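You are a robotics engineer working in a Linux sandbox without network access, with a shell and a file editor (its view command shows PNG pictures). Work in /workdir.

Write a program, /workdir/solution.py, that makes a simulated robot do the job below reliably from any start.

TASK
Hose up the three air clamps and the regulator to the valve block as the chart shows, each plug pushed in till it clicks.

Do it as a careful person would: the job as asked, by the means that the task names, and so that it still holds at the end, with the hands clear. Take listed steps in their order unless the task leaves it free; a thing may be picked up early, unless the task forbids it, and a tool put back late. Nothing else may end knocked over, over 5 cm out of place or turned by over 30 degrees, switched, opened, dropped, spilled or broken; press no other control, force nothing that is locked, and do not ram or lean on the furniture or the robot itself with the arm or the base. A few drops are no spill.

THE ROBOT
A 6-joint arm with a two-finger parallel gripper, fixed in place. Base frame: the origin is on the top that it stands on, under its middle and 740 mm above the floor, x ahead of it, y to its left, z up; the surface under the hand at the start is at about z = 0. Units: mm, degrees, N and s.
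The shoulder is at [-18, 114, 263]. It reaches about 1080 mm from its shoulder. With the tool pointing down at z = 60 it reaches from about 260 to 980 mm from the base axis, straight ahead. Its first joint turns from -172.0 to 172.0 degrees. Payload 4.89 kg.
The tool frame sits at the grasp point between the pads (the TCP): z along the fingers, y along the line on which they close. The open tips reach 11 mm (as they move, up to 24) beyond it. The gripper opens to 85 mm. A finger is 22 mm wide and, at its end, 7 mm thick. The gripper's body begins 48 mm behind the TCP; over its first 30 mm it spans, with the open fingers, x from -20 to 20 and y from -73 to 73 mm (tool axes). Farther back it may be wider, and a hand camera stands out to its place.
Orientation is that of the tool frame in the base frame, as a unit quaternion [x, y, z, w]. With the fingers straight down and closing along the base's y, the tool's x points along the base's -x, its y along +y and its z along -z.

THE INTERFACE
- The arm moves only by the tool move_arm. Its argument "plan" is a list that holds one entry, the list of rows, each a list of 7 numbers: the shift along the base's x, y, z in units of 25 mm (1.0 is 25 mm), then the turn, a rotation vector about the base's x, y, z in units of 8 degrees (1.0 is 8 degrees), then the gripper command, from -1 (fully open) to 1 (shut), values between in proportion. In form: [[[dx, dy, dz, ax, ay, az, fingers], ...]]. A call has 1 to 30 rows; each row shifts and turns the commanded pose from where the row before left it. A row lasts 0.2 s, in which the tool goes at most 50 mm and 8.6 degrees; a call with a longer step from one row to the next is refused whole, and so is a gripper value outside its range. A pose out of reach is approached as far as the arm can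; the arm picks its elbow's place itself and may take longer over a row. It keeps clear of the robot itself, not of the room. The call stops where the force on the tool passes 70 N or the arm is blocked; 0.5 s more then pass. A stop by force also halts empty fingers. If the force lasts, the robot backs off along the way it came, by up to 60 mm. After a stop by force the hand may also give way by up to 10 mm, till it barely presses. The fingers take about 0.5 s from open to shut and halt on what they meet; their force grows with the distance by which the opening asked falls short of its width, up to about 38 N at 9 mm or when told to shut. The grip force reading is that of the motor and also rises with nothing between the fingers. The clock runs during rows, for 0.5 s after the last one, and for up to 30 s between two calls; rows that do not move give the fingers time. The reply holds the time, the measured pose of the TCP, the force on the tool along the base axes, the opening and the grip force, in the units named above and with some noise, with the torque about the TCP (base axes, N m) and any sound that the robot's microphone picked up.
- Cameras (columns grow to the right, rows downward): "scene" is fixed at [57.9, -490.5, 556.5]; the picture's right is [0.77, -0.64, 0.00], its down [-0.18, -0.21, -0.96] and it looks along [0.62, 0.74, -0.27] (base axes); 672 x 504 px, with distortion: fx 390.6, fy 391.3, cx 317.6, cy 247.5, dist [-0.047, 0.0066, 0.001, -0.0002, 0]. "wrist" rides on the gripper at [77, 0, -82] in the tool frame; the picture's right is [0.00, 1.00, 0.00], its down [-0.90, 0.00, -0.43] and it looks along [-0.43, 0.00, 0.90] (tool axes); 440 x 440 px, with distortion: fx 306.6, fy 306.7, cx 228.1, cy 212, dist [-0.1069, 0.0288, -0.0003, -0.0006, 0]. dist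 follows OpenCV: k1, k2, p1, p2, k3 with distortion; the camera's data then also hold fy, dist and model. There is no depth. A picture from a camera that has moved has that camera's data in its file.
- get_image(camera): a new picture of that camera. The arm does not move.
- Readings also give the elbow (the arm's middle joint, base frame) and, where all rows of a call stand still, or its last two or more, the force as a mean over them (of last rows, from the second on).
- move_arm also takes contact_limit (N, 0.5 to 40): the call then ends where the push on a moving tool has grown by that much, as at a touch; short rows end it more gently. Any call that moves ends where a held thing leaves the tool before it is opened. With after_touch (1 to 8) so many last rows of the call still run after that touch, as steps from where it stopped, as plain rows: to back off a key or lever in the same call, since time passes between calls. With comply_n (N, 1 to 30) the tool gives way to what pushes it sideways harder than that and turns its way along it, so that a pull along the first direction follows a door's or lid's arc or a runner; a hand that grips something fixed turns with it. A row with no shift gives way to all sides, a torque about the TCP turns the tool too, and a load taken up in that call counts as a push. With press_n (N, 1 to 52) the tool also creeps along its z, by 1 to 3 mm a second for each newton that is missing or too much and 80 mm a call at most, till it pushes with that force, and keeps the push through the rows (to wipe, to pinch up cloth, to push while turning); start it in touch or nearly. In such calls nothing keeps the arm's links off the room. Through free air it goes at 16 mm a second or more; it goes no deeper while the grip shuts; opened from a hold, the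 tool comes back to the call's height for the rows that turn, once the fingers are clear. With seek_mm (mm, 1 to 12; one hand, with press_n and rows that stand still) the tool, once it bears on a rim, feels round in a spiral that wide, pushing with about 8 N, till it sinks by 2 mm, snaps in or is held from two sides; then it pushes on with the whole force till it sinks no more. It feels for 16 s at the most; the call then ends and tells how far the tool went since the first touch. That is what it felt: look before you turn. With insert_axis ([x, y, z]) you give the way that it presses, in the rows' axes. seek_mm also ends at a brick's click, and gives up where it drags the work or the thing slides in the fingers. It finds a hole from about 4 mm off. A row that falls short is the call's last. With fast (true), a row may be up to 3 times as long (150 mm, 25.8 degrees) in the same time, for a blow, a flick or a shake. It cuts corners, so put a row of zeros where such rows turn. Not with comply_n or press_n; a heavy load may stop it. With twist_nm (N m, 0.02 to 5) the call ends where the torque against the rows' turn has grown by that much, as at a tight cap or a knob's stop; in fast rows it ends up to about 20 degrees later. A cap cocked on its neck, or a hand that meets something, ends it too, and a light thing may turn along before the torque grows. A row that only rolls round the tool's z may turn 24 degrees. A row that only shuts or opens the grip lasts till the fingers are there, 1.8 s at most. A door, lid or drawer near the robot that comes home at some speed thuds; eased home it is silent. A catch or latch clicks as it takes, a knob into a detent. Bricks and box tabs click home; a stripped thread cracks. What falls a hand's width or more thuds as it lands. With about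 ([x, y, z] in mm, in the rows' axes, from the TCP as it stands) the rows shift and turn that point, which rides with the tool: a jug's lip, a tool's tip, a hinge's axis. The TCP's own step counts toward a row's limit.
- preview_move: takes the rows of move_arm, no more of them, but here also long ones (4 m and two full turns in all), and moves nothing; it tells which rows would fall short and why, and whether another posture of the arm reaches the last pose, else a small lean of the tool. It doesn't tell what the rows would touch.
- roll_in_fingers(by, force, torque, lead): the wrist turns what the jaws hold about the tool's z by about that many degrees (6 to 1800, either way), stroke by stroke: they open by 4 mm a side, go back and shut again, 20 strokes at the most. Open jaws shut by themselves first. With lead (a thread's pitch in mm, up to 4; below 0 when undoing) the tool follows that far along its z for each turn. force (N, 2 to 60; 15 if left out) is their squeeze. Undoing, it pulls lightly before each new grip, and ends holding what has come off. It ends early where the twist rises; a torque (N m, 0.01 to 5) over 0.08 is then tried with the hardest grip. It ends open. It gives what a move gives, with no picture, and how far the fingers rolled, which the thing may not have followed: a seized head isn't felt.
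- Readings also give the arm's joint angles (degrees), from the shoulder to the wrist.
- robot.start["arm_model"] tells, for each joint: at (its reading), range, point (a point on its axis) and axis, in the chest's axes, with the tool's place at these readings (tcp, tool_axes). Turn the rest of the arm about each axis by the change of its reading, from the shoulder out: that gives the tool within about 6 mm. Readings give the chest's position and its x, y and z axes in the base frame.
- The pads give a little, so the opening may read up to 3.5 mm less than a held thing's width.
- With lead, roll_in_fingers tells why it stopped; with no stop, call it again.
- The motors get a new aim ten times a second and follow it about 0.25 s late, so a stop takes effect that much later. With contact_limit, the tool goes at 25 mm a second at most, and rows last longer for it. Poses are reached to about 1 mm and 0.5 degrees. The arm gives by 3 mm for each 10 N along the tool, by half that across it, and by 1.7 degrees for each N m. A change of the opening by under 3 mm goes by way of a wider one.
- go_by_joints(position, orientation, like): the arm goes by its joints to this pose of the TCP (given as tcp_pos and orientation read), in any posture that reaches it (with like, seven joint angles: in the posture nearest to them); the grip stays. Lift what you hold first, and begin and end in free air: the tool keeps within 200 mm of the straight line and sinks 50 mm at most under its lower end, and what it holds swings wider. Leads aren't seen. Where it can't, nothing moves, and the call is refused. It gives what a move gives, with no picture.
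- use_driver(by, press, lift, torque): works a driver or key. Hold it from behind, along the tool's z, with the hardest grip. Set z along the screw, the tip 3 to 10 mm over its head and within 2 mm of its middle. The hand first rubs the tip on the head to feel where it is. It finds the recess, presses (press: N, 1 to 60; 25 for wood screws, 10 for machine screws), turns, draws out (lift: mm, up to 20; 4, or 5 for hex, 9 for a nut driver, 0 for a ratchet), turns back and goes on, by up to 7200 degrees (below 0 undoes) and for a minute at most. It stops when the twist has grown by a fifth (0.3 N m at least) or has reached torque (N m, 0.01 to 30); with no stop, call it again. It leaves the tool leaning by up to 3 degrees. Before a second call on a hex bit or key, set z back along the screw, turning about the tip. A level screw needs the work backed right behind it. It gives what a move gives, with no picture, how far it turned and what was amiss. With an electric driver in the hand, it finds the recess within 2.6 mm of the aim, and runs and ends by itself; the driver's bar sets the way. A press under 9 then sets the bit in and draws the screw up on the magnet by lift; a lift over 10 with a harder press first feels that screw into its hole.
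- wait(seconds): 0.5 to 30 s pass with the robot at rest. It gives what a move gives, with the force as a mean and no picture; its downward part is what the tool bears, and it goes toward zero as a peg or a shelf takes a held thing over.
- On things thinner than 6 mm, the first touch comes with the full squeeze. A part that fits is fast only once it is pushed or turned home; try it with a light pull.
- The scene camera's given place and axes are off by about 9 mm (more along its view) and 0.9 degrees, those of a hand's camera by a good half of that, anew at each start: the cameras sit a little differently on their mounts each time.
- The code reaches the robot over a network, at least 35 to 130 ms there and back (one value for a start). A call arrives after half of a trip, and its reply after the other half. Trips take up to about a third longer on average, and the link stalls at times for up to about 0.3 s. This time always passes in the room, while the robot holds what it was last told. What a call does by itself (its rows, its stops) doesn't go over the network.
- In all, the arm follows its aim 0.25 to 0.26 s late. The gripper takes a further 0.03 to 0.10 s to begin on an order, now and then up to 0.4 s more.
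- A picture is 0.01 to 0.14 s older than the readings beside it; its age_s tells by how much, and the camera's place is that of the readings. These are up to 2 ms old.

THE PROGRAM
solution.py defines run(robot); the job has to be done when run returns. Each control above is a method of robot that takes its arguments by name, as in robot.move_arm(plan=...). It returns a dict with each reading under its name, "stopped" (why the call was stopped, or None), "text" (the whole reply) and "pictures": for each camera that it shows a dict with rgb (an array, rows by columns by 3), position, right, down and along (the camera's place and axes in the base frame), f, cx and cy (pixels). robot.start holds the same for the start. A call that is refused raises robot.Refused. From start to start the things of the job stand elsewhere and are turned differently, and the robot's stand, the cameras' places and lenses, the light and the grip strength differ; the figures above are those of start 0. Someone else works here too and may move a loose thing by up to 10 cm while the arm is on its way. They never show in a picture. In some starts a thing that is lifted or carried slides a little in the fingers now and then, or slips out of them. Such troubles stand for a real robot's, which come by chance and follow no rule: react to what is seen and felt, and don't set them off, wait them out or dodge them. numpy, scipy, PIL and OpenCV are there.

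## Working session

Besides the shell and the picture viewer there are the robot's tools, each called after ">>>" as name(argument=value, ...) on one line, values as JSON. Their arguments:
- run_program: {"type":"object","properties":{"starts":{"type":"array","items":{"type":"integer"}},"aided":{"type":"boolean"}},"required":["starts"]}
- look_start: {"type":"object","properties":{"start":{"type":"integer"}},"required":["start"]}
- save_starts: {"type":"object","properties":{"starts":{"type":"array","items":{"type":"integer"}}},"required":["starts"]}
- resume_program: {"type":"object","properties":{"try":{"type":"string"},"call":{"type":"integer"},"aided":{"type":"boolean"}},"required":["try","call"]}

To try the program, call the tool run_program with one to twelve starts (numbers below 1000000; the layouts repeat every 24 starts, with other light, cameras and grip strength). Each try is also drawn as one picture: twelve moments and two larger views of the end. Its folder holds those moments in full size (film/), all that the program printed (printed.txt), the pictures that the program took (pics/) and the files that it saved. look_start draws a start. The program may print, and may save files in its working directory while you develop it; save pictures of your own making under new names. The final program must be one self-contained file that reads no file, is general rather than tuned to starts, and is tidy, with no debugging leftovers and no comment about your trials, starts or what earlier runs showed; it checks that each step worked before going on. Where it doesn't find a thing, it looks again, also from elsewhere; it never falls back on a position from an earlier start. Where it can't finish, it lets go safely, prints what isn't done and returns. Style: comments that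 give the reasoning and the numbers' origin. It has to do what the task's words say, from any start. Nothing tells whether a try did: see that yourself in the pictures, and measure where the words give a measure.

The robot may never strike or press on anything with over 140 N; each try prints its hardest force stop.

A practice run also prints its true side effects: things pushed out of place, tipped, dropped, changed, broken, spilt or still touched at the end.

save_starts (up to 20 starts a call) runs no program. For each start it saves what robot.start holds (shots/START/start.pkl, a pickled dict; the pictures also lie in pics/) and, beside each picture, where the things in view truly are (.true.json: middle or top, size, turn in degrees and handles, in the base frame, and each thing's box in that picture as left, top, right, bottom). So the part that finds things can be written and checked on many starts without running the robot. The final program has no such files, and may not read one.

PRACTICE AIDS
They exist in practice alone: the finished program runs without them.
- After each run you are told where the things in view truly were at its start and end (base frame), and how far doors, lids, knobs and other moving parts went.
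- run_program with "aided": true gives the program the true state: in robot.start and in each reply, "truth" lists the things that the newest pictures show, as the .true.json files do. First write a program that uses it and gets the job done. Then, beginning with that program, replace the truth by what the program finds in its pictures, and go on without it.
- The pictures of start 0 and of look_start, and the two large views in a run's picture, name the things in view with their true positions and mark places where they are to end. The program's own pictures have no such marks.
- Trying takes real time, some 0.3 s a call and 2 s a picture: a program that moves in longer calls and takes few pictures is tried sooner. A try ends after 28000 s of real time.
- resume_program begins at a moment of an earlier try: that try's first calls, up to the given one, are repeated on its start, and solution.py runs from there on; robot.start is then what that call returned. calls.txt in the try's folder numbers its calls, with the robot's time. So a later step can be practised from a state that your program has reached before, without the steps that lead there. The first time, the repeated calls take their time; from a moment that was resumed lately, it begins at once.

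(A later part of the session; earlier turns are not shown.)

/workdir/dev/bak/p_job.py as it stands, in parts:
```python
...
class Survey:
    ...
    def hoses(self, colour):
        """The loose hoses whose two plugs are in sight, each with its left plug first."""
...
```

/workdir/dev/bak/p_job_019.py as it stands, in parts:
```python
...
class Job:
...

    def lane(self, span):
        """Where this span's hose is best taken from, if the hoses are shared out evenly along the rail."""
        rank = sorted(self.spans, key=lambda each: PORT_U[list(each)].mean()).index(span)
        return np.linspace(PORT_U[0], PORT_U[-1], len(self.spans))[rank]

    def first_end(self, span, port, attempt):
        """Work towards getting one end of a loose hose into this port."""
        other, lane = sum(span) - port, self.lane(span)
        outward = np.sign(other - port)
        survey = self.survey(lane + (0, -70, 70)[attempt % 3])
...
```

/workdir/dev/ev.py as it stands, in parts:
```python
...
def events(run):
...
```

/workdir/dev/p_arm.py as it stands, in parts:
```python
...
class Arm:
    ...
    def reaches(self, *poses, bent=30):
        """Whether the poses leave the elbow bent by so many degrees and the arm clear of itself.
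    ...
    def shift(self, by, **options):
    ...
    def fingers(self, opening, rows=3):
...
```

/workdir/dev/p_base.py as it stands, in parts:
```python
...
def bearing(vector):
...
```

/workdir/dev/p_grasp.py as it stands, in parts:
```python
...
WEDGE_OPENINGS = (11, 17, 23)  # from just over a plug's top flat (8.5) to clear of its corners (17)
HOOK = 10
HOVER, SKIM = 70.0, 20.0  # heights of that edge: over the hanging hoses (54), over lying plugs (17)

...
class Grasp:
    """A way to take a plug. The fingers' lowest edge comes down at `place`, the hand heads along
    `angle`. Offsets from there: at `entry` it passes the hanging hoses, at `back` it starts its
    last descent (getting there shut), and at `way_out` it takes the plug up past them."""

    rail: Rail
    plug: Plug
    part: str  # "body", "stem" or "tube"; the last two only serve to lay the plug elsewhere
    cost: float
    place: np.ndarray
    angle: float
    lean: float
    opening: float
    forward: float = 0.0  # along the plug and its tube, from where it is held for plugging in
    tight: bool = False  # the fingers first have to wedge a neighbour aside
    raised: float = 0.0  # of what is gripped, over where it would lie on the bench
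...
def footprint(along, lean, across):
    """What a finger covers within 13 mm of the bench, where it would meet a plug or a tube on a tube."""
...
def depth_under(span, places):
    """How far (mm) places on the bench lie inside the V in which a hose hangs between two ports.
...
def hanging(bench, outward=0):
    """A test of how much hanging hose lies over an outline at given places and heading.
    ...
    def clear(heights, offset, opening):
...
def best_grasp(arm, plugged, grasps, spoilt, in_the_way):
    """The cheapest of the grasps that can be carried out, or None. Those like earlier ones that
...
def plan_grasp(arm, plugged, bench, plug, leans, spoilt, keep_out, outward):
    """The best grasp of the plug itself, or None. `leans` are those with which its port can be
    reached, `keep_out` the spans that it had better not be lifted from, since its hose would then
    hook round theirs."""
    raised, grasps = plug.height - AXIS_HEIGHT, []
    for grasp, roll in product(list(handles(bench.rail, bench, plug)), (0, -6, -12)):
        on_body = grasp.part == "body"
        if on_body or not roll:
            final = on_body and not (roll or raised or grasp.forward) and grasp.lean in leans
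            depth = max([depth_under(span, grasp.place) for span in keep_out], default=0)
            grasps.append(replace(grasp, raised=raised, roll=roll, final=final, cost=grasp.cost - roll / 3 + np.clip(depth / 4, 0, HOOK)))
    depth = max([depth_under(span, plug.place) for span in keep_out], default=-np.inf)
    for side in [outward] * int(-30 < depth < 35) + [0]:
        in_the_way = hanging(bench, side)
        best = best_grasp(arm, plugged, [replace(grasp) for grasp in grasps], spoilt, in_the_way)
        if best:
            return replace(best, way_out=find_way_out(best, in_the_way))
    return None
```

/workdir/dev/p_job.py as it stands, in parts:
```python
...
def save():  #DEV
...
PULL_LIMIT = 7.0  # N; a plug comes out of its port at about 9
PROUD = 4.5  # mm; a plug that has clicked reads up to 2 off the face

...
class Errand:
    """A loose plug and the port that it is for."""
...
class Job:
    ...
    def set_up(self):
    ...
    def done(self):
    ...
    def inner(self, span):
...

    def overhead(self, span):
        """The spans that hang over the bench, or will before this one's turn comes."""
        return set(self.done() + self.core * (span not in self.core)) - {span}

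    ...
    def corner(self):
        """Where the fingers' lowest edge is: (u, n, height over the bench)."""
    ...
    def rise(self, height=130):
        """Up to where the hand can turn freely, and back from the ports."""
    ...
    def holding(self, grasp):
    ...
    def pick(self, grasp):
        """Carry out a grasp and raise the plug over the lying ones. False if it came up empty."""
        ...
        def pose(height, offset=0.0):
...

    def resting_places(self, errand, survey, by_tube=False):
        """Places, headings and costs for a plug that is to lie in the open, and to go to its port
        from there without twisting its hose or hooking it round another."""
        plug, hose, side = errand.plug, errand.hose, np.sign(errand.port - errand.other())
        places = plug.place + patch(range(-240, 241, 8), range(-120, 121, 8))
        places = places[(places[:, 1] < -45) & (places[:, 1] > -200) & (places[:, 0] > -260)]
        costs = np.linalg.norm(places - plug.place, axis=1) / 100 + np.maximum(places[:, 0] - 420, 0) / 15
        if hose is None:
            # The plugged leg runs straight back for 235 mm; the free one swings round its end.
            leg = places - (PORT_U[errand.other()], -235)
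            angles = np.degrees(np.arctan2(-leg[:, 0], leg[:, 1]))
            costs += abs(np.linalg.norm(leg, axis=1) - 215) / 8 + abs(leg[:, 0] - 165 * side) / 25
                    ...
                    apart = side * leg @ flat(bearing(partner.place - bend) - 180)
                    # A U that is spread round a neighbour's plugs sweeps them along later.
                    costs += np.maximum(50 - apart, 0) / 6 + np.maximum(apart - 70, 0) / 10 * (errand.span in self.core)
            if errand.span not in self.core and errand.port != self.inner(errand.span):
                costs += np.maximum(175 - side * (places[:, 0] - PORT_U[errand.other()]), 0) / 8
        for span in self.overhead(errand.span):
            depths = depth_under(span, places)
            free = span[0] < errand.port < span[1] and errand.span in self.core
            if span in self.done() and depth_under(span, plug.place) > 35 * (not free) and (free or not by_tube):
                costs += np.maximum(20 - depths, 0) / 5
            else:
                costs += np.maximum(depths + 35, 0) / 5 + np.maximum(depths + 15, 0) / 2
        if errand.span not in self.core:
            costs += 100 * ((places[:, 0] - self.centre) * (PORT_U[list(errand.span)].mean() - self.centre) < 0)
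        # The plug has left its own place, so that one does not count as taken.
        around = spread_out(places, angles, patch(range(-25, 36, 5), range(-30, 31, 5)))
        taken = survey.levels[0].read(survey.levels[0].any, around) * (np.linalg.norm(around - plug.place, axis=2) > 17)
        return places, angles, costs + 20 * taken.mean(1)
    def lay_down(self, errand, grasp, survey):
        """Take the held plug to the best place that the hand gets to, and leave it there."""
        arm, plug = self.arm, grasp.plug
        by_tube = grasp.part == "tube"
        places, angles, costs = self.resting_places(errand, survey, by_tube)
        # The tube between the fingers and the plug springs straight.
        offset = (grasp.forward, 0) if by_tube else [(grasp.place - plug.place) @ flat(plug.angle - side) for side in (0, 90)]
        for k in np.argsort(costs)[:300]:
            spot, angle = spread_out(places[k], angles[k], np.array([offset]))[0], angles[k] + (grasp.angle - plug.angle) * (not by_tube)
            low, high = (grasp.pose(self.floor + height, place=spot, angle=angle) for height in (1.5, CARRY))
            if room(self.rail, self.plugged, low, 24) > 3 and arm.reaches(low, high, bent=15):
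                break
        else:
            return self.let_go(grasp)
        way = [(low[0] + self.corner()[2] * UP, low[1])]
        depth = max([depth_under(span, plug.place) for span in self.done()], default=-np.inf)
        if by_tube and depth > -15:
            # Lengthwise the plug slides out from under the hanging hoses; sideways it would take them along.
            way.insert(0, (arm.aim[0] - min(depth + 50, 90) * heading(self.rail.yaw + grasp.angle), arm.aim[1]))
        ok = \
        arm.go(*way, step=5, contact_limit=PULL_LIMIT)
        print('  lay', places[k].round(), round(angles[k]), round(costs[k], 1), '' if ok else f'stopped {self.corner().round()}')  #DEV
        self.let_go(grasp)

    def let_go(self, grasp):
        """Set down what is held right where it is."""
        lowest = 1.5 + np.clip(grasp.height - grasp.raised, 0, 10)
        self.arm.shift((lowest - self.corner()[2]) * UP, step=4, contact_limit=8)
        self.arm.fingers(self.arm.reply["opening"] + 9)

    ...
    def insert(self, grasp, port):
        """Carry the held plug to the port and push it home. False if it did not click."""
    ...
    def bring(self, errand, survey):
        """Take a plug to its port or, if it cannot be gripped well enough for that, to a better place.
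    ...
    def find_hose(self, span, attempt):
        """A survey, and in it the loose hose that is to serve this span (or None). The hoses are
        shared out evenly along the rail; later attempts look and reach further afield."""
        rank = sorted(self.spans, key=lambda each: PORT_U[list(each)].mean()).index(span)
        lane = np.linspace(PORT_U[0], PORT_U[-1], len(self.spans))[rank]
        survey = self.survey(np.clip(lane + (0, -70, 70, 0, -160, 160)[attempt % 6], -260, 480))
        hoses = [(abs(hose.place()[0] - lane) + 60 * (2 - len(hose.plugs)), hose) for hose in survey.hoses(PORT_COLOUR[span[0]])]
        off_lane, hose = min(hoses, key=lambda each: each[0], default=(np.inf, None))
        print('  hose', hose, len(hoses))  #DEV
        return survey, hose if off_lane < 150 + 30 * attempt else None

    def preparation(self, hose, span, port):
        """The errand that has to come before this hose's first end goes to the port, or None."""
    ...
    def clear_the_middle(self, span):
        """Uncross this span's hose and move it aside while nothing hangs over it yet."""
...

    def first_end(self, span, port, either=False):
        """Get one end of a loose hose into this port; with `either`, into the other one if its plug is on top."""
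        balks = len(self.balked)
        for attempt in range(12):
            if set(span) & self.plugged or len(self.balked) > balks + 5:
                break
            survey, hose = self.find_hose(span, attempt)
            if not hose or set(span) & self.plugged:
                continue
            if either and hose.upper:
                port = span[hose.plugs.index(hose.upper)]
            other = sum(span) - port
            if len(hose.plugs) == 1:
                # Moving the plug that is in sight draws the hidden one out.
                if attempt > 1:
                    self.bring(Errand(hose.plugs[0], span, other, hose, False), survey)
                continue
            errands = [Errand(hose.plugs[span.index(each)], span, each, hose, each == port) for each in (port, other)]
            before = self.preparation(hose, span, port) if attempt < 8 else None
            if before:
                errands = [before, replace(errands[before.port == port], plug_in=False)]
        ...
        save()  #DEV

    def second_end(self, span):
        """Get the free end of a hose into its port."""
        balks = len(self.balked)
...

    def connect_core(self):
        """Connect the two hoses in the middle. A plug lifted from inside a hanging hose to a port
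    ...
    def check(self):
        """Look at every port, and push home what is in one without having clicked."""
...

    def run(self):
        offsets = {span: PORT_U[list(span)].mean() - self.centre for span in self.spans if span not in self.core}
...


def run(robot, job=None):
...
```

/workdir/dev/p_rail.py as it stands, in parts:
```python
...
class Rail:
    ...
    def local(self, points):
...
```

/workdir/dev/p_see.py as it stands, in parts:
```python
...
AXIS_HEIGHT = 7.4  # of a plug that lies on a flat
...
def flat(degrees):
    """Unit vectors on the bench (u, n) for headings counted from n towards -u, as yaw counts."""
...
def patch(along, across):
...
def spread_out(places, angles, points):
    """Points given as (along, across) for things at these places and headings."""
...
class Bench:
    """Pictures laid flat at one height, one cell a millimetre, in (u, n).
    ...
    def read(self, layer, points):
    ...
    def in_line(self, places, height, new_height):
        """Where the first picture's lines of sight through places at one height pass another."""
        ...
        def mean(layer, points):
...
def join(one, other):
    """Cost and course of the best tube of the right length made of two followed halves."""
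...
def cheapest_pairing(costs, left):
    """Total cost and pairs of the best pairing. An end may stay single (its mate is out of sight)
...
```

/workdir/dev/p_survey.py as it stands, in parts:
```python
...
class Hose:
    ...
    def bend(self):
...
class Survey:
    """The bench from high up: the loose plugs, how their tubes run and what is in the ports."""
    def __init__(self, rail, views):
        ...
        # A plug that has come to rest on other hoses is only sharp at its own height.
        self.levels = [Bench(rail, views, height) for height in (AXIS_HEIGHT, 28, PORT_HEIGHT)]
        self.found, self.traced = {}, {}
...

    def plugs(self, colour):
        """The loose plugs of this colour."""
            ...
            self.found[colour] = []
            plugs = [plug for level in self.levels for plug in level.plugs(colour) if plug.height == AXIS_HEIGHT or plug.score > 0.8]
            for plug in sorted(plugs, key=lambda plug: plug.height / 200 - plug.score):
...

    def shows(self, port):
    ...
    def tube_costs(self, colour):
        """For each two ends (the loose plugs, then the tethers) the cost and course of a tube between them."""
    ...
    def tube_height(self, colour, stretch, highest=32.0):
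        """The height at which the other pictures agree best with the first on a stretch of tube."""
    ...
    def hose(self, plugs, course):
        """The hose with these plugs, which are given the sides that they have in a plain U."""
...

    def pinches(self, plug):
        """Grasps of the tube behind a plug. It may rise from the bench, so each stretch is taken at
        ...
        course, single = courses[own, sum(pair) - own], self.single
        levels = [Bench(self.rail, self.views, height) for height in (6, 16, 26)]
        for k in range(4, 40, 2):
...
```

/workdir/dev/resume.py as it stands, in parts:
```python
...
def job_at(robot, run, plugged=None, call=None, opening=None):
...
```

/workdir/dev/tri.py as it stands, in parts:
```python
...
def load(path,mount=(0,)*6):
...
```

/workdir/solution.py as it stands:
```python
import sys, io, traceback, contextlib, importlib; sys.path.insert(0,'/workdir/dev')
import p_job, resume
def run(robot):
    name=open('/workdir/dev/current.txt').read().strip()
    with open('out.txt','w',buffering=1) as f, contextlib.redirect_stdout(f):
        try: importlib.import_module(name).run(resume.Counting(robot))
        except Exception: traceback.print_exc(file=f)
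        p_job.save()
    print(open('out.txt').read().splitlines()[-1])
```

View /workdir/dev/m1.png

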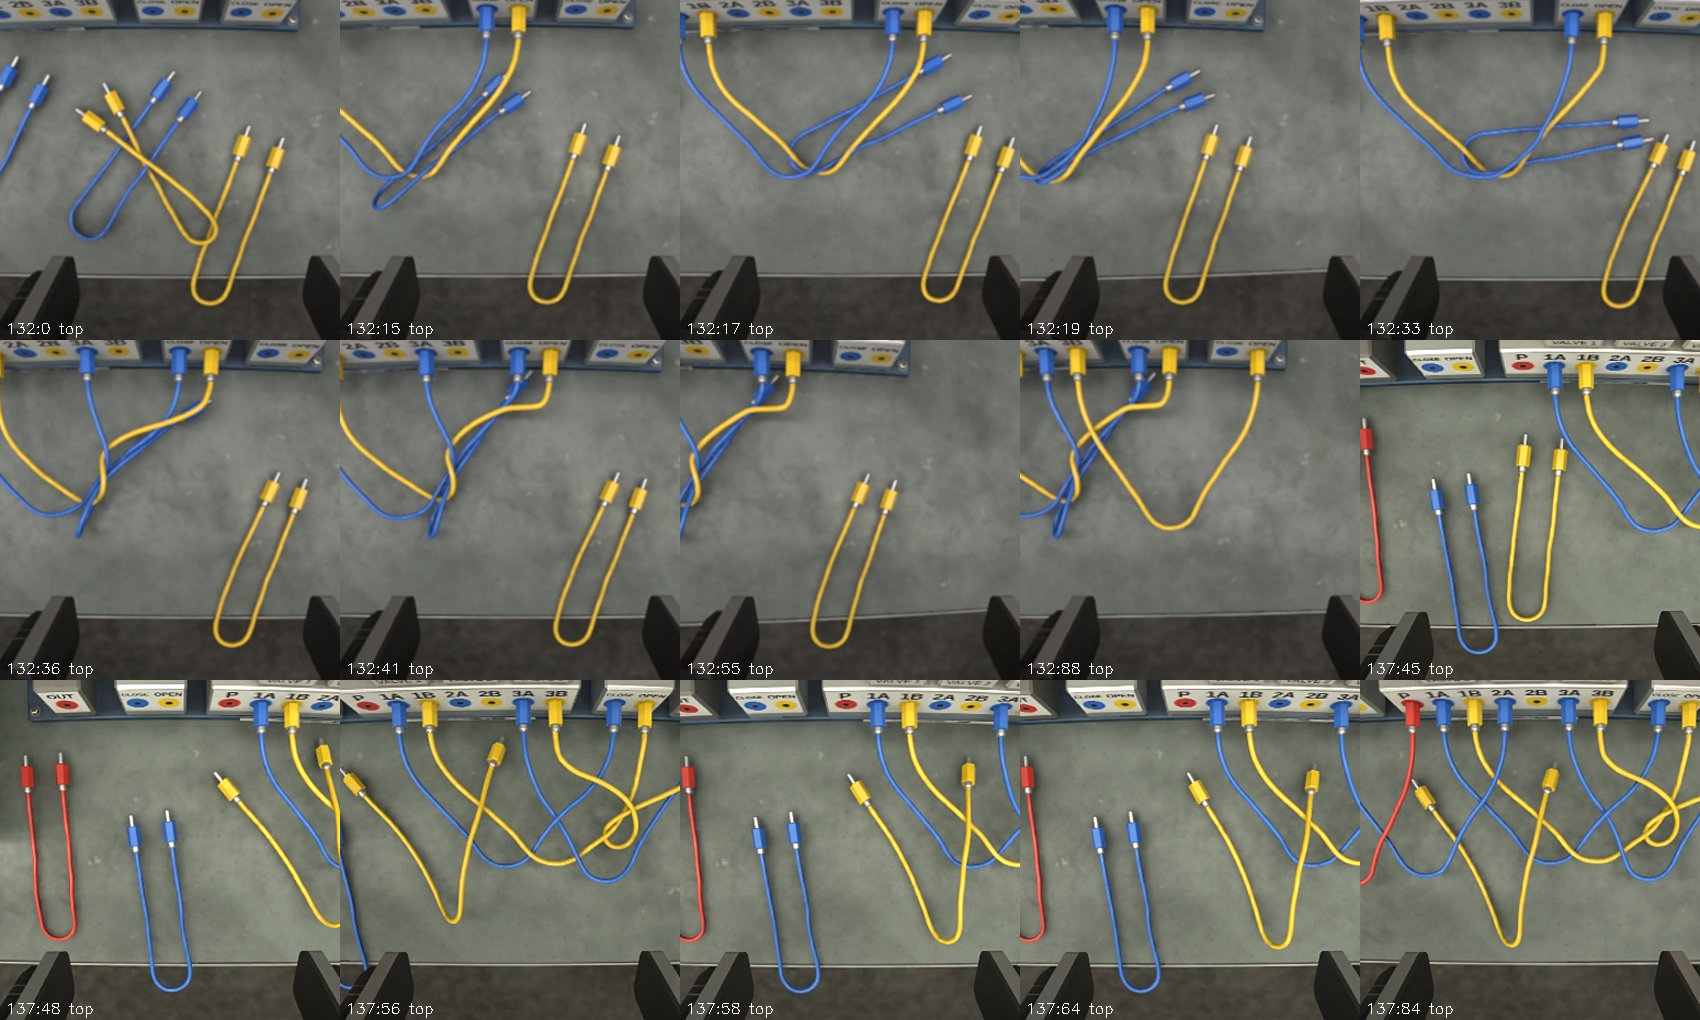

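```bash
cd /workdir/dev; for f in p_*.py; do cp $f bak/${f%.py}_024.py; done; cat t_det.py ev.py t_smoke.py; python3 - <<'E'
import pickle,glob,numpy as np,sys
sys.path.insert(0,'.')
from p_job import *
for r in sorted(glob.glob('/workdir/runs/024*')):
    l=pickle.load(open(r+'/log.pkl','rb')); print(r[-3:],l['rail'].local([0,0,0]).round(), round(l['rail'].yaw))
E
```

```text
from ev import *
import sys
for run,i,colour,near in [('024_start137',50,'yellow',(135,-48)),('024_start137',52,'yellow',(135,-48)),('024_start137',56,'yellow',(146,-46)),('024_start137',58,'yellow',(156,-67)),('024_start137',62,'yellow',(175,-73)),('024_start137',68,'yellow',(185,-84)),('024_start132',36,'blue',(302,-56)),('024_start132',37,'blue',(302,-56)),('024_start132',47,'blue',(289,-33)),('024_start132',48,'blue',(289,-33))]:
    l=events(run); e=l['ev'][i]; out=[]
    for h in (7.4,12,17,22,28):
        b=Bench(l['rail'],e[1],h); places=near+patch(range(-24,25,3),range(-24,25,3)); angles=np.arange(0,360,12.)
        sc=np.array([b.plug_scores(colour,places,np.full(len(places),a)) for a in angles]); a,k=np.unravel_index(sc.argmax(),sc.shape)
        out.append(b.refine(Plug(colour,places[k],angles[a])))
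    print(run[-3:],i,out)
from data import *
from p_job import *
import os
def events(run):
    d=glob.glob(f'/workdir/runs/{run}*/log.pkl')[0]; l=pickle.load(open(d,'rb'))
    if os.path.isdir(d[:-7]+'ev'):
        class Lazy:
            def __len__(s): return len(os.listdir(d[:-7]+'ev'))
            def __getitem__(s,i):
                if i>=len(s): raise IndexError
                return pickle.load(open(d[:-7]+f'ev/{i}.pkl','rb'))
        l['ev']=Lazy()
    return l
if __name__=='__main__':
    ims=[]; A=sys.argv[1:]
    while A:
        run,kinds,lo,hi=A[:4]; A=A[4:]
        l=events(run); kinds=kinds.split(','); n=len(l['ev']); lo=int(lo); hi=int(hi)
        if lo<0: lo+=n; hi+=n
        for i,e in enumerate(l['ev']):
            if lo<=i<hi and (e[0] in kinds or kinds==['all']):
                v=e[1][0] if isinstance(e[1],list) else e[1]
                im=v.rgb.copy(); im=np.clip(im*(100/np.median(im))**0.7,0,255).astype(np.uint8)
                if e[0]=='top': im=cv2.resize(im[20:330,65:375],(380,380),interpolation=cv2.INTER_CUBIC)
                else: im=cv2.resize(im,(380,380),interpolation=cv2.INTER_AREA)
                cv2.putText(im,f'{run[-2:]}:{i} {e[0]}',(5,372),0,0.55,(255,255,255),1); ims.append(im)
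        print(run,' '.join(f"{i}{e[0][:2]}" for i,e in enumerate(l['ev']) if lo<=i<hi))
    grid(ims[:20],min(5,len(ims)) if len(ims)>8 or len(ims)==5 else min(4,len(ims)),'/workdir/dev/m1.png')
from ev import *
import types, resume, time
for s,i,span,port in [(96,0,(8,12),8),(96,2,(8,12),8),(108,0,(8,12),8),(108,8,(5,11),5),(108,21,(8,12),8),(99,1,(2,7),7)]:
    l=events(f'021_start{s}'); robot=types.SimpleNamespace(start=dict(l['start']))
    job=resume.job_at(robot,f'021_start{s}',plugged=l['ev'][i][2])
    sv=Survey(job.rail,l['ev'][i][1]); rank=sorted(job.spans,key=lambda e:PORT_U[list(e)].mean()).index(span); lane=np.linspace(-187,421,7)[rank]
    sv.tethers=[port for span in job.spans for port in span if set(span) & job.plugged == {port}]
    hose=min(sv.hoses(PORT_COLOUR[port]),key=lambda h:abs(h.place()[0]-lane)); e=job.preparation(hose,span,port)
    print(s,i,hose,e and (e.plug,e.port))
    if e:
        for t in (False,True):
            p,a,c=job.resting_places(e,sv,t); k=c.argmin(); print('   ->',p[k].round(),a[k].round(),c[k].round(1))
        h=l['ev'][i+1]
        if h[0]=='hover':
            job.inspect=lambda plug,b:(Bench(job.rail,h[1],h[3].height),h[3]); print('   ',job.find_grasp(e,sv))
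120 [-443.  211.    1.] 180
123 [-442.  209.    1.] 180
124 [-442.  210.    1.] 180
131 [-443.   60.    1.] 90
132 [-392.  160.    1.] 180Traceback (most recent call last):
  File "<stdin>", line 5, in <module>
KeyError: 'rail'
```

```bash
cd /workdir/dev; python3 - <<'E'
import re
s=open('p_survey.py').read()
s=s.replace("for height in (AXIS_HEIGHT, 28, PORT_HEIGHT)]","for height in (AXIS_HEIGHT, 19, 31, PORT_HEIGHT)]")
s=s.replace("plug.score > 0.8]","plug.score > 0.76]")
old=s[s.index("    def pinches(self, plug):"):s.index("        levels = [Bench(self.rail, self.views, height) for height in (6, 16, 26)]")]
new='''    def course(self, plug):
        """Places, 5 mm apart, along the tube behind a plug, at least as far as its bend."""
        own, (costs, courses) = self.plugs(plug.colour).index(plug), self.tube_costs(plug.colour)
        pair = next((pair for pair in cheapest_pairing(costs, list(range(len(costs))))[1] if own in pair), (own, own))
        return courses[own, sum(pair) - own]

    def draped(self, plug):
        """Whether the tube climbs from this plug over a hanging hose. On a heap it stays under 20 mm."""
        return self.tube_height(plug.colour, self.course(plug)[4:14], 60.0) > 24

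    def bend_pinches(self, hose):
        """Grasps of a hose by its bend: with one finger inside the U, or across a U that stands on edge."""
        plug, single = hose.plugs[0], self.single
        course = self.course(plug)
        k = ndimage.gaussian_filter1d(np.linalg.norm(course - hose.place(), axis=1), 1.5).argmax()
        height, axis = self.tube_height(plug.colour, course[k - 3:k + 4]), bearing(hose.place() - course[k]) - 90
        for turn, lean in product((90, -90, 0), (0, 25)):
            opening, ahead = (26, 2) if turn else (32, 11)
            place = course[k] + ahead * flat(axis) - (11 - lean / 3.5) * flat(axis + turn)
            under_fingers = footprint(0, lean, np.outer((-1, 1), opening / 2 + np.array([0, 4, 7])).ravel())
            blocked = single.read(single.any, spread_out(place, axis + turn, under_fingers)).mean()
            yield Grasp(self.rail, plug, "bend", 20 * blocked + lean / 25 + (not turn), single.in_line(place, AXIS_HEIGHT, height),
                        axis + turn, lean, opening, raised=max(height - 12, 0))

    def pinches(self, plug):
        """Grasps of the tube behind a plug. It may rise from the bench, so each stretch is taken at
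        the height at which the pictures agree on it."""
        course, single = self.course(plug), self.single
'''
s=s.replace(old,new)
open('p_survey.py','w').write(s)
E
cat > t_lev.py <<'E'
from ev import *
import io, contextlib, sys
from multiprocessing import Pool
def one(run):
    l=events(run); out=[]
    for i in range(len(l['ev'])):
        e=l['ev'][i]
        if e[0]!='top': continue
        new=Survey(l['rail'],e[1]); old=Survey(l['rail'],e[1]); old.levels=[Bench(l['rail'],e[1],h) for h in (AXIS_HEIGHT,28,50)]
        for c in COLOURS:
            a=[p for p in old.plugs(c) if p.height==AXIS_HEIGHT or p.score>0.8]; b=new.plugs(c)
            add=[p for p in b if all(np.linalg.norm(p.place-q.place)>12 for q in a)]; gone=[p for p in a if all(np.linalg.norm(p.place-q.place)>12 for q in b)]
            if add or gone: out.append(f'{run[-3:]}:{i} +{add} -{gone}')
            dr=[p for p in b if p.height>AXIS_HEIGHT and new.draped(p)]
            if dr: out.append(f'{run[-3:]}:{i} draped {dr}')
    return out
if __name__=='__main__':
    runs=[r.split('/')[-1] for r in sorted(glob.glob('/workdir/runs/024*')) if not r.endswith('134')]
    with Pool(4) as p:
        for o in p.imap(one,runs): print(*o,sep='\n')
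E
nproc; time python3 t_lev.py | grep -v '^$'
```

```text
2
Still running in the background as job /tmp/bash_jobs.1000/5f77760f49c3 (pid 25403).
```

```bash
cd /workdir/dev; cat /tmp/bash_jobs.1000/5f77760f49c3/stdout | cut -c1-200 | head -80; top -bn1 | head -15
```

```text
2
top - 02:52:06 up  8:12,  0 users,  load average: 7.35, 6.65, 3.91
Tasks: 81 total, 5 running, 76 sleep, 0 d-sleep, 0 stopped, 0 zombie
%Cpu(s): 97.7 us,  2.3 sy,  0.0 ni,  0.0 id,  0.0 wa,  0.0 hi,  0.0 si,  0.0 st 
MiB Mem :   3987.3 total,   1827.3 free,   1480.7 used,    935.3 buff/cache     
MiB Swap:      0.0 total,      0.0 free,      0.0 used.   2506.5 avail Mem 

  PID USER      PR  NI    VIRT    RES    SHR S  %CPU  %MEM     TIME+ COMMAND
25412 agent     20   0  770612 299788  19768 R  57.2   7.3   4:55.03 python3.13
25414 agent     20   0  751244 281704  21200 R  47.6   6.9   5:03.31 python3.13
25413 agent     20   0  791088 321548  21200 R  42.9   7.9   5:07.33 python3.13
25415 agent     20   0  786332 315512  19768 R  42.9   7.7   4:59.33 python3.13
    1 root      10 -10   68228  13572   9636 S   0.0   0.3   3:46.97 process_a+
    2 root      20   0       0      0      0 S   0.0   0.0   0:00.01 kthreadd
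    3 root      20   0       0      0      0 S   0.0   0.0   0:00.00 pool_work+
    4 root       0 -20       0      0      0 I   0.0   0.0   0:00.00 kworker/R+
```

```bash
cd /workdir/dev; python3 - <<'E'
s=open('p_job.py').read()

s=s.replace('''PROUD = 4.5 ''','''DANGLE = 330.0  # a hose held by its bend reaches down 261 mm, and has to clear those that are in
PROUD = 4.5 ''')

s=s.replace('''    def resting_places(self, errand, survey, by_tube=False):
        """Places, headings and costs for a plug that is to lie in the open, and to go to its port
        from there without twisting its hose or hooking it round another."""
''','''    def resting_places(self, errand, survey, by_tube=False, draped=False):
        """Places, headings and costs for a plug that is to lie in the open, and to go to its port
        from there without twisting its hose or hooking it round another."""
''')
s=s.replace('''            if span in self.done() and depth_under(span, plug.place) > 35 * (not free) and (free or not by_tube):
''','''            if span in self.done() and depth_under(span, plug.place) > 35 * (not free) and (free or not by_tube) and not draped:
''')
s=s.replace('''self.resting_places(errand, survey, by_tube)
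''','''self.resting_places(errand, survey, by_tube, grasp.raised and survey.draped(errand.plug))
''')

s=s.replace('''    def let_go(self, grasp):''','''    def lay_afresh(self, span, hose, survey):
        """Lift a hose clear by its bend, and lay it out as a plain U in a free lane near its own."""
        arm, bench = self.arm, survey.levels[0]
        lanes = np.arange(-230, 421, 10)
        strips = lanes[:, None, None] * [1, 0] + patch(range(-30, 31, 6), range(-300, -69, 10))
        own = cKDTree([*survey.course(hose.plugs[0]), *(plug.place for plug in hose.plugs)])
        costs = abs(lanes - self.lane(span)) / 30 + 20 * (bench.read(bench.any, strips) * (own.query(strips)[0] > 14)).mean(1)
        costs += sum(np.maximum(depth_under(each, strips).max(1) + 10, 0) / 3 for each in self.overhead(span))

        def way(grasp):
            """Up and back, which draws the legs out lengthwise; then down so that the plugs land first."""
            axis = bearing(hose.place() - grasp.place) - 90
            up = grasp.pose(self.floor + DANGLE, -50 * flat(axis))
            for lane in lanes[np.argsort(costs)[:12]]:
                down = [grasp.pose(self.floor + height, place=np.array([lane, n]), angle=90 * round((grasp.angle - axis) / 90))
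                        for n, height in [(-150, DANGLE), (-160, 250), (-250, 170), (-305, 80), (-315, SKIM)]]
                if arm.reaches(grasp.pose(SKIM), up, *down, bent=15):
                    return [up, *down]
            return None

        grasp = best_grasp(arm, self.plugged, list(filter(way, survey.bend_pinches(hose))), self.spoilt, hanging(bench))
        print('  afresh', grasp, lanes[costs.argmin()])  #DEV
        if grasp and self.pick(grasp):
            ok = \\
            arm.go(*way(grasp), step=5, contact_limit=PULL_LIMIT)
            print('  laid', self.corner().round(), ok or str(arm.reply['stopped'])[:60])  #DEV
            if self.holding(grasp):
                self.let_go(grasp)

    def let_go(self, grasp):''')

s=s.replace('''    def overhead(self, span):''','''    def lane(self, span):
        """Where the hose for a span is expected: they are shared out evenly along the rail."""
        rank = sorted(self.spans, key=lambda each: PORT_U[list(each)].mean()).index(span)
        return np.linspace(PORT_U[0], PORT_U[-1], len(self.spans))[rank]

    def setbacks(self):
        return len(self.spoilt) + len(self.balked)

    def overhead(self, span):''')
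s=s.replace('''        """A survey, and in it the loose hose that is to serve this span (or None). The hoses are
        shared out evenly along the rail; later attempts look and reach further afield."""
        rank = sorted(self.spans, key=lambda each: PORT_U[list(each)].mean()).index(span)
        lane = np.linspace(PORT_U[0], PORT_U[-1], len(self.spans))[rank]
''','''        """A survey, and in it the loose hose that is to serve this span (or None). Later attempts
        look and reach further afield."""
        lane = self.lane(span)
''')

old=s[s.index("    def first_end(self"):s.index("    def second_end(self")]
new='''    def caught(self, hose):
        """Whether both legs run under the hanging hoses. One of those may then pass between them."""
        if hose.course is None or not self.done():
            return False
        depths = np.max([depth_under(span, hose.course) for span in self.done()], 0)
        return min(leg.max() for leg in np.array_split(depths, 2)) > 10 and depths[len(depths) // 2] < -20

    def advance(self, hose, span, port, survey, prepare):
        """Take the next step towards getting one end of this hose into the port."""
        other = sum(span) - port
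        errands = [Errand(hose.plugs[span.index(each)], span, each, hose, each == port) for each in (port, other)]
        before = prepare and self.preparation(hose, span, port)
        if before:
            errands = [before, replace(errands[before.port == port], plug_in=False)]
        any(self.bring(errand, survey) for errand in errands)

    def first_end(self, span, port, either=False):
        """Get one end of a loose hose into this port; with `either`, into the other one if its plug
        is on top. A hose that holds things up is laid afresh."""
        for relaid in range(3):
            setbacks = self.setbacks()
            for attempt in range(7):
                if set(span) & self.plugged:
                    save()  #DEV
                    return
                survey, hose = self.find_hose(span, attempt)
                if not hose or set(span) & self.plugged:
                    continue
                if attempt == 6 or self.setbacks() > setbacks + 3 or not relaid and self.caught(hose):
                    self.lay_afresh(span, hose, survey)
                    break
                if len(hose.plugs) == 2:
                    if either and hose.upper:
                        port = span[hose.plugs.index(hose.upper)]
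                    self.advance(hose, span, port, survey, prepare=relaid < 2 or attempt < 3)
                elif attempt in (2, 4):
                    # Moving the plug that is in sight may draw the hidden one out.
                    self.bring(Errand(hose.plugs[0], span, sum(span) - port, hose, False), survey)

'''
s=s.replace(old,new)
open('p_job.py','w').write(s)
E
cat /tmp/bash_jobs.1000/5f77760f49c3/stdout | cut -c1-200 | head -80
```

```text
2
```

```bash
cat /tmp/bash_jobs.1000/5f77760f49c3/stdout | cut -c1-160 | head -90; cat /tmp/bash_jobs.1000/5f77760f49c3/stderr
```

```text
2
132:47 +[b(279,-47,159,z50|0.79)] -[]
132:47 draped [b(279,-47,159,z50|0.79)]
132:48 draped [b(287,-35,154,z19|0.86)]
137:48 draped [y(124,-48,18,z19|0.82)]
137:50 +[y(142,-48,-11,z19|0.76)] -[]
137:50 draped [y(142,-48,-11,z19|0.76)]
137:52 +[y(141,-50,-7,z31|0.76)] -[]
137:52 draped [y(141,-50,-7,z31|0.76)]
137:54 +[y(144,-47,2,z19|0.77)] -[]
137:54 draped [y(144,-47,2,z19|0.77)]
137:56 draped [y(148,-48,-24,z19|0.81)]
137:58 draped [y(152,-70,0,z19|0.85)]
137:60 +[y(169,-74,-15,z19|0.77)] -[]
137:60 draped [y(169,-74,-15,z19|0.77)]
137:62 draped [y(173,-75,-25,z19|0.79)]
137:64 draped [y(158,-80,-7,z19|0.78)]
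137:68 draped [y(184,-85,-32,z19|0.86)]
137:70 draped [y(160,-82,0,z19|0.82)]
137:73 draped [y(160,-81,-8,z19|0.84)]
137:80 draped [y(158,-81,0,z19|0.83)]
137:83 draped [y(162,-82,-23,z19|0.88)]
137:84 draped [y(161,-82,-16,z19|0.87)]
137:85 draped [y(159,-80,-3,z19|0.84)]
143:13 draped [b(350,-110,-12,z31|0.95)]
143:19 draped [b(307,-117,-65,z19|0.91)]

real	14m34.158s
user	28m7.177s
sys	0m29.318s
```

```bash
cd /workdir/dev; python3 - <<'E'
s=open('p_survey.py').read()
s=s.replace('''            plugs = [plug for level in self.levels for plug in level.plugs(colour) if plug.height == AXIS_HEIGHT or plug.score > 0.76]
''','''            # Higher up, bundles of hanging hose can pass for a plug, so more is asked there.
            plugs = [plug for level in self.levels for plug in level.plugs(colour)
                     if plug.height == AXIS_HEIGHT or plug.score > 0.72 + plug.height / 650]
''')
open('p_survey.py','w').write(s)
s=open('p_grasp.py').read()
s=s.replace("HOOK = 10\n","")
s=s.replace("np.clip(depth / 4, 0, HOOK)","np.clip(depth / 4, 0, 10)")
s=s.replace('''    part: str  # "body", "stem" or "tube"; the last two only serve to lay the plug elsewhere''','''    part: str  # "body", "stem", "tube" or "bend"; all but the first only serve to lay it elsewhere''')
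open('p_grasp.py','w').write(s)
s=open('p_job.py').read()
old=s[s.index("    def run(self):"):]
new='''    def connect_all(self):
        """From the middle outwards, so that each hose is brought in over those that are in already."""
        offsets = {span: PORT_U[list(span)].mean() - self.centre for span in self.spans if span not in self.core}
        sides = [sorted((span for span in offsets if side * offsets[span] > 0), key=lambda span: abs(offsets[span])) for side in (1, -1)]
        for spans in filter(None, sides):
            self.clear_the_middle(spans[0])
        for _ in range(3):
            self.connect_core()
            for span in sides[0] + sides[1]:
                self.first_end(span, self.inner(span))
                self.second_end(span)
            self.check()
            if len(self.clicked) == len(PORTS):
                return
            break  #DEV

    def leave(self):
        """Set down whatever is still held, and take the hand clear."""
        if self.rail:
            if self.arm.grip == 1 and self.arm.reply["opening"] > 3.5:
                self.arm.shift((1.5 - self.corner()[2]) * UP, step=4, contact_limit=8)
                self.arm.fingers(25)
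            self.rise()

    def report(self):
        undone = [f"{PORT_NAME[a]} to {PORT_NAME[b]}" for a, b in self.spans if not {a, b} <= self.clicked]
        if not self.spans:
            print("Not done: no hose is connected.")
        elif undone:
            print("Not done:", ", ".join(undone))
        else:
            print(f"All {len(self.spans)} hoses are connected as the chart shows, and every plug has clicked.")


def run(robot):
    job = Job(robot)
    try:
        job.set_up()
        job.connect_all()
    except (GiveUp, robot.Refused) as reason:
        print("Stopped early:", reason)
    job.leave()
    job.report()
    print('RESULT', len(job.clicked), job.arm.reply['clock'], [s for s in job.arm.sounds if s != 'snap'])  #DEV
'''
s=s.replace(old,new)
open('p_job.py','w').write(s)
E
cat > build.py <<'E'
import re,sys
parts=[]
for f in 'p_base p_kin p_arm p_rail p_setup p_see p_grasp p_survey p_job'.split():
    lines=[l for l in open(f'/workdir/dev/{f}.py').read().split('\n') if not l.rstrip().endswith('#DEV') and l.strip()!='ok = \\']
    parts.append('\n'.join(lines).strip('\n'))
text=open('/workdir/dev/head.txt').read()+'\n\n\n'.join(parts)+'\n'
open(sys.argv[1],'w').write(text)
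E
cat > head.txt <<'E'
"""Hose up the clamps and the regulator to the valve block as the chart shows.

The hand camera finds the ports and reads the chart. Before every plug the bench is looked over
again, so that whatever has slipped or been moved is simply found where it now lies. A plug is
gripped by its body, carried over the other hoses and pushed in until its click is heard.
Lengths are in mm, angles in degrees, forces in N.
"""
E
cp /workdir/solution.py wrapper.py
python3 build.py /tmp/sol.py; python3 -c "import ast;ast.parse(open('/tmp/sol.py').read())"; wc /tmp/sol.py; grep -n "print\|LOG\|note(" /tmp/sol.py
cat > t_af.py <<'E'
from ev import *
import types, resume, time
for run,i,span in [('024_start132',15,(8,12)),('024_start132',22,(8,12)),('024_start132',55,(9,13)),('024_start132',72,(1,6)),('024_start137',48,(2,7)),('024_start137',34,(9,13)),('024_start137',76,(0,3)),('024_start137',6,(4,10))]:
    l=events(run); robot=types.SimpleNamespace(start=dict(l['start']))
    job=resume.job_at(robot,run,plugged=l['ev'][i][2])
    sv=Survey(job.rail,l['ev'][i][1])
    sv.tethers=[port for span in job.spans for port in span if set(span) & job.plugged == {port}]
    hose=min(sv.hoses(PORT_COLOUR[span[0]]),key=lambda h:abs(h.place()[0]-job.lane(span)))
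    job.pick=lambda g:print('   pick',g.place.round(),round(g.angle),g.lean)
    t=time.time(); print(run,i,hose,job.caught(hose),[round(g.cost,1) for g in sv.bend_pinches(hose)]); job.lay_afresh(span,hose,sv); print('   t',round(time.time()-t,1))
E
python3 t_af.py
```

```text
 1633 11024 86602 /tmp/sol.py
781:def footprint(along, lean, across):
792:        hit = bench.read(taken, spread_out(centre, angle, footprint(along, lean, side * across))).reshape(-1, len(across)).max(0) > 0.45
804:        blocked = bench.read(lying, spread_out(plug.place, plug.angle, footprint(along, lean, (-17, -14, -11, 11, 14, 17)))).mean()
1050:            under_fingers = footprint(0, lean, np.outer((-1, 1), opening / 2 + np.array([0, 4, 7])).ravel())
1618:            print("Not done: no hose is connected.")
1620:            print("Not done:", ", ".join(undone))
1622:            print(f"All {len(self.spans)} hoses are connected as the chart shows, and every plug has clicked.")
1631:        print("Stopped early:", reason)
024_start132 15 [b(291,-75,-47|0.97), b(314,-98,-53|0.89)] True [np.float32(5.1), np.float32(5.2), np.float32(5.0), np.float32(5.4), np.float32(1.1), np.float32(2.4)]
  afresh [bend a-217 l0 y-3 r0.0 o32 z8 e[-8.  9.] x[0. 0.] c6.7] 350
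   pick [ 135. -227.] -51 0
   t 1.5
024_start132 22 [b(358,-72,-62|0.95), b(373,-94,-66|0.92)] False [np.float32(7.5), np.float32(10.0), np.float32(7.5), np.float32(7.2), np.float32(5.6), np.float32(6.5)]
  afresh [bend a-213 l0 y3 r0.0 o32 z19 e[  8. -14.] x[0. 0.] c11.4] 350
   pick [ 182. -195.] -59 0
   t 1.5
024_start132 55 [y(403,-155,-25|0.97), y(442,-163,-19|0.97)] False [np.float32(1.5), np.float32(2.4), np.float32(1.5), np.float32(3.1), np.float32(12.0), np.float32(13.0)]
  afresh [bend a-210 l25 y-83 r0.0 o26 e[0. 0.] c7.1] 420
   pick [ 352. -362.] -108 25
   t 2.3
  crossed [b(-150,-107,27|0.96), b(-112,-102,-4|0.96)] 10.0 20.0
024_start132 72 [b(-112,-102,-4|0.96), b(-150,-107,27|0.96)]X0 False [np.float32(0.3), np.float32(1.3), np.float32(0.3), np.float32(1.9), np.float32(9.9), np.float32(11.2)]
  afresh [bend a-209 l0 y-74 r0.0 o26 e[0. 0.] c4.3] -100
   pick [ -97. -313.] -78 0
   t 0.2
024_start137 48 [y(6,-90,40|0.98), y(124,-48,18,z19|0.82)] False [np.float32(0.3), np.float32(2.7), np.float32(0.3), np.float32(1.1), np.float32(9.9), np.float32(11.3)]
  afresh [bend a-224 l0 y74 r0.0 o26 z19 e[ 3. -7.] x[0. 0.] c5.7] 0
   pick [ 155. -258.] 115 0
   t 0.3
  crossed [y(441,-213,-100|0.95), y(430,-238,-124|0.97)] 29.0 24.0
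024_start137 34 [y(430,-238,-124|0.97), y(441,-213,-100|0.95)]X1 False [np.float32(3.3), np.float32(3.8), np.float32(3.2), np.float32(4.9), np.float32(15.3), np.float32(15.4)]
  afresh [bend a-203 l0 y105 r0.0 o26 z8 e[15. -5.] x[0. 0.] c9.1] 420
   pick [ 234. -164.] -20 0
   t 2.2
024_start137 76 [r(-256,-72,2|0.98), r(-209,-70,2|0.98)] False [np.float32(0.1), np.float32(1.1), np.float32(0.1), np.float32(1.1), np.float32(10.9), np.float32(12.1)]
  afresh [bend a-216 l0 y90 r0.0 o26 e[0. 0.] c4.1] -190
   pick [-212. -286.] 93 0
   t 0.2
024_start137 6 [b(112,-59,0|0.98), b(158,-59,0|0.98)] False [np.float32(0.3), np.float32(1.3), np.float32(0.3), np.float32(1.3), np.float32(9.7), np.float32(10.3)]
  afresh [bend a-215 l0 y90 r0.0 o26 e[0. 0.] c4.3] 120
   pick [ 145. -274.] 90 0
   t 1.1
```

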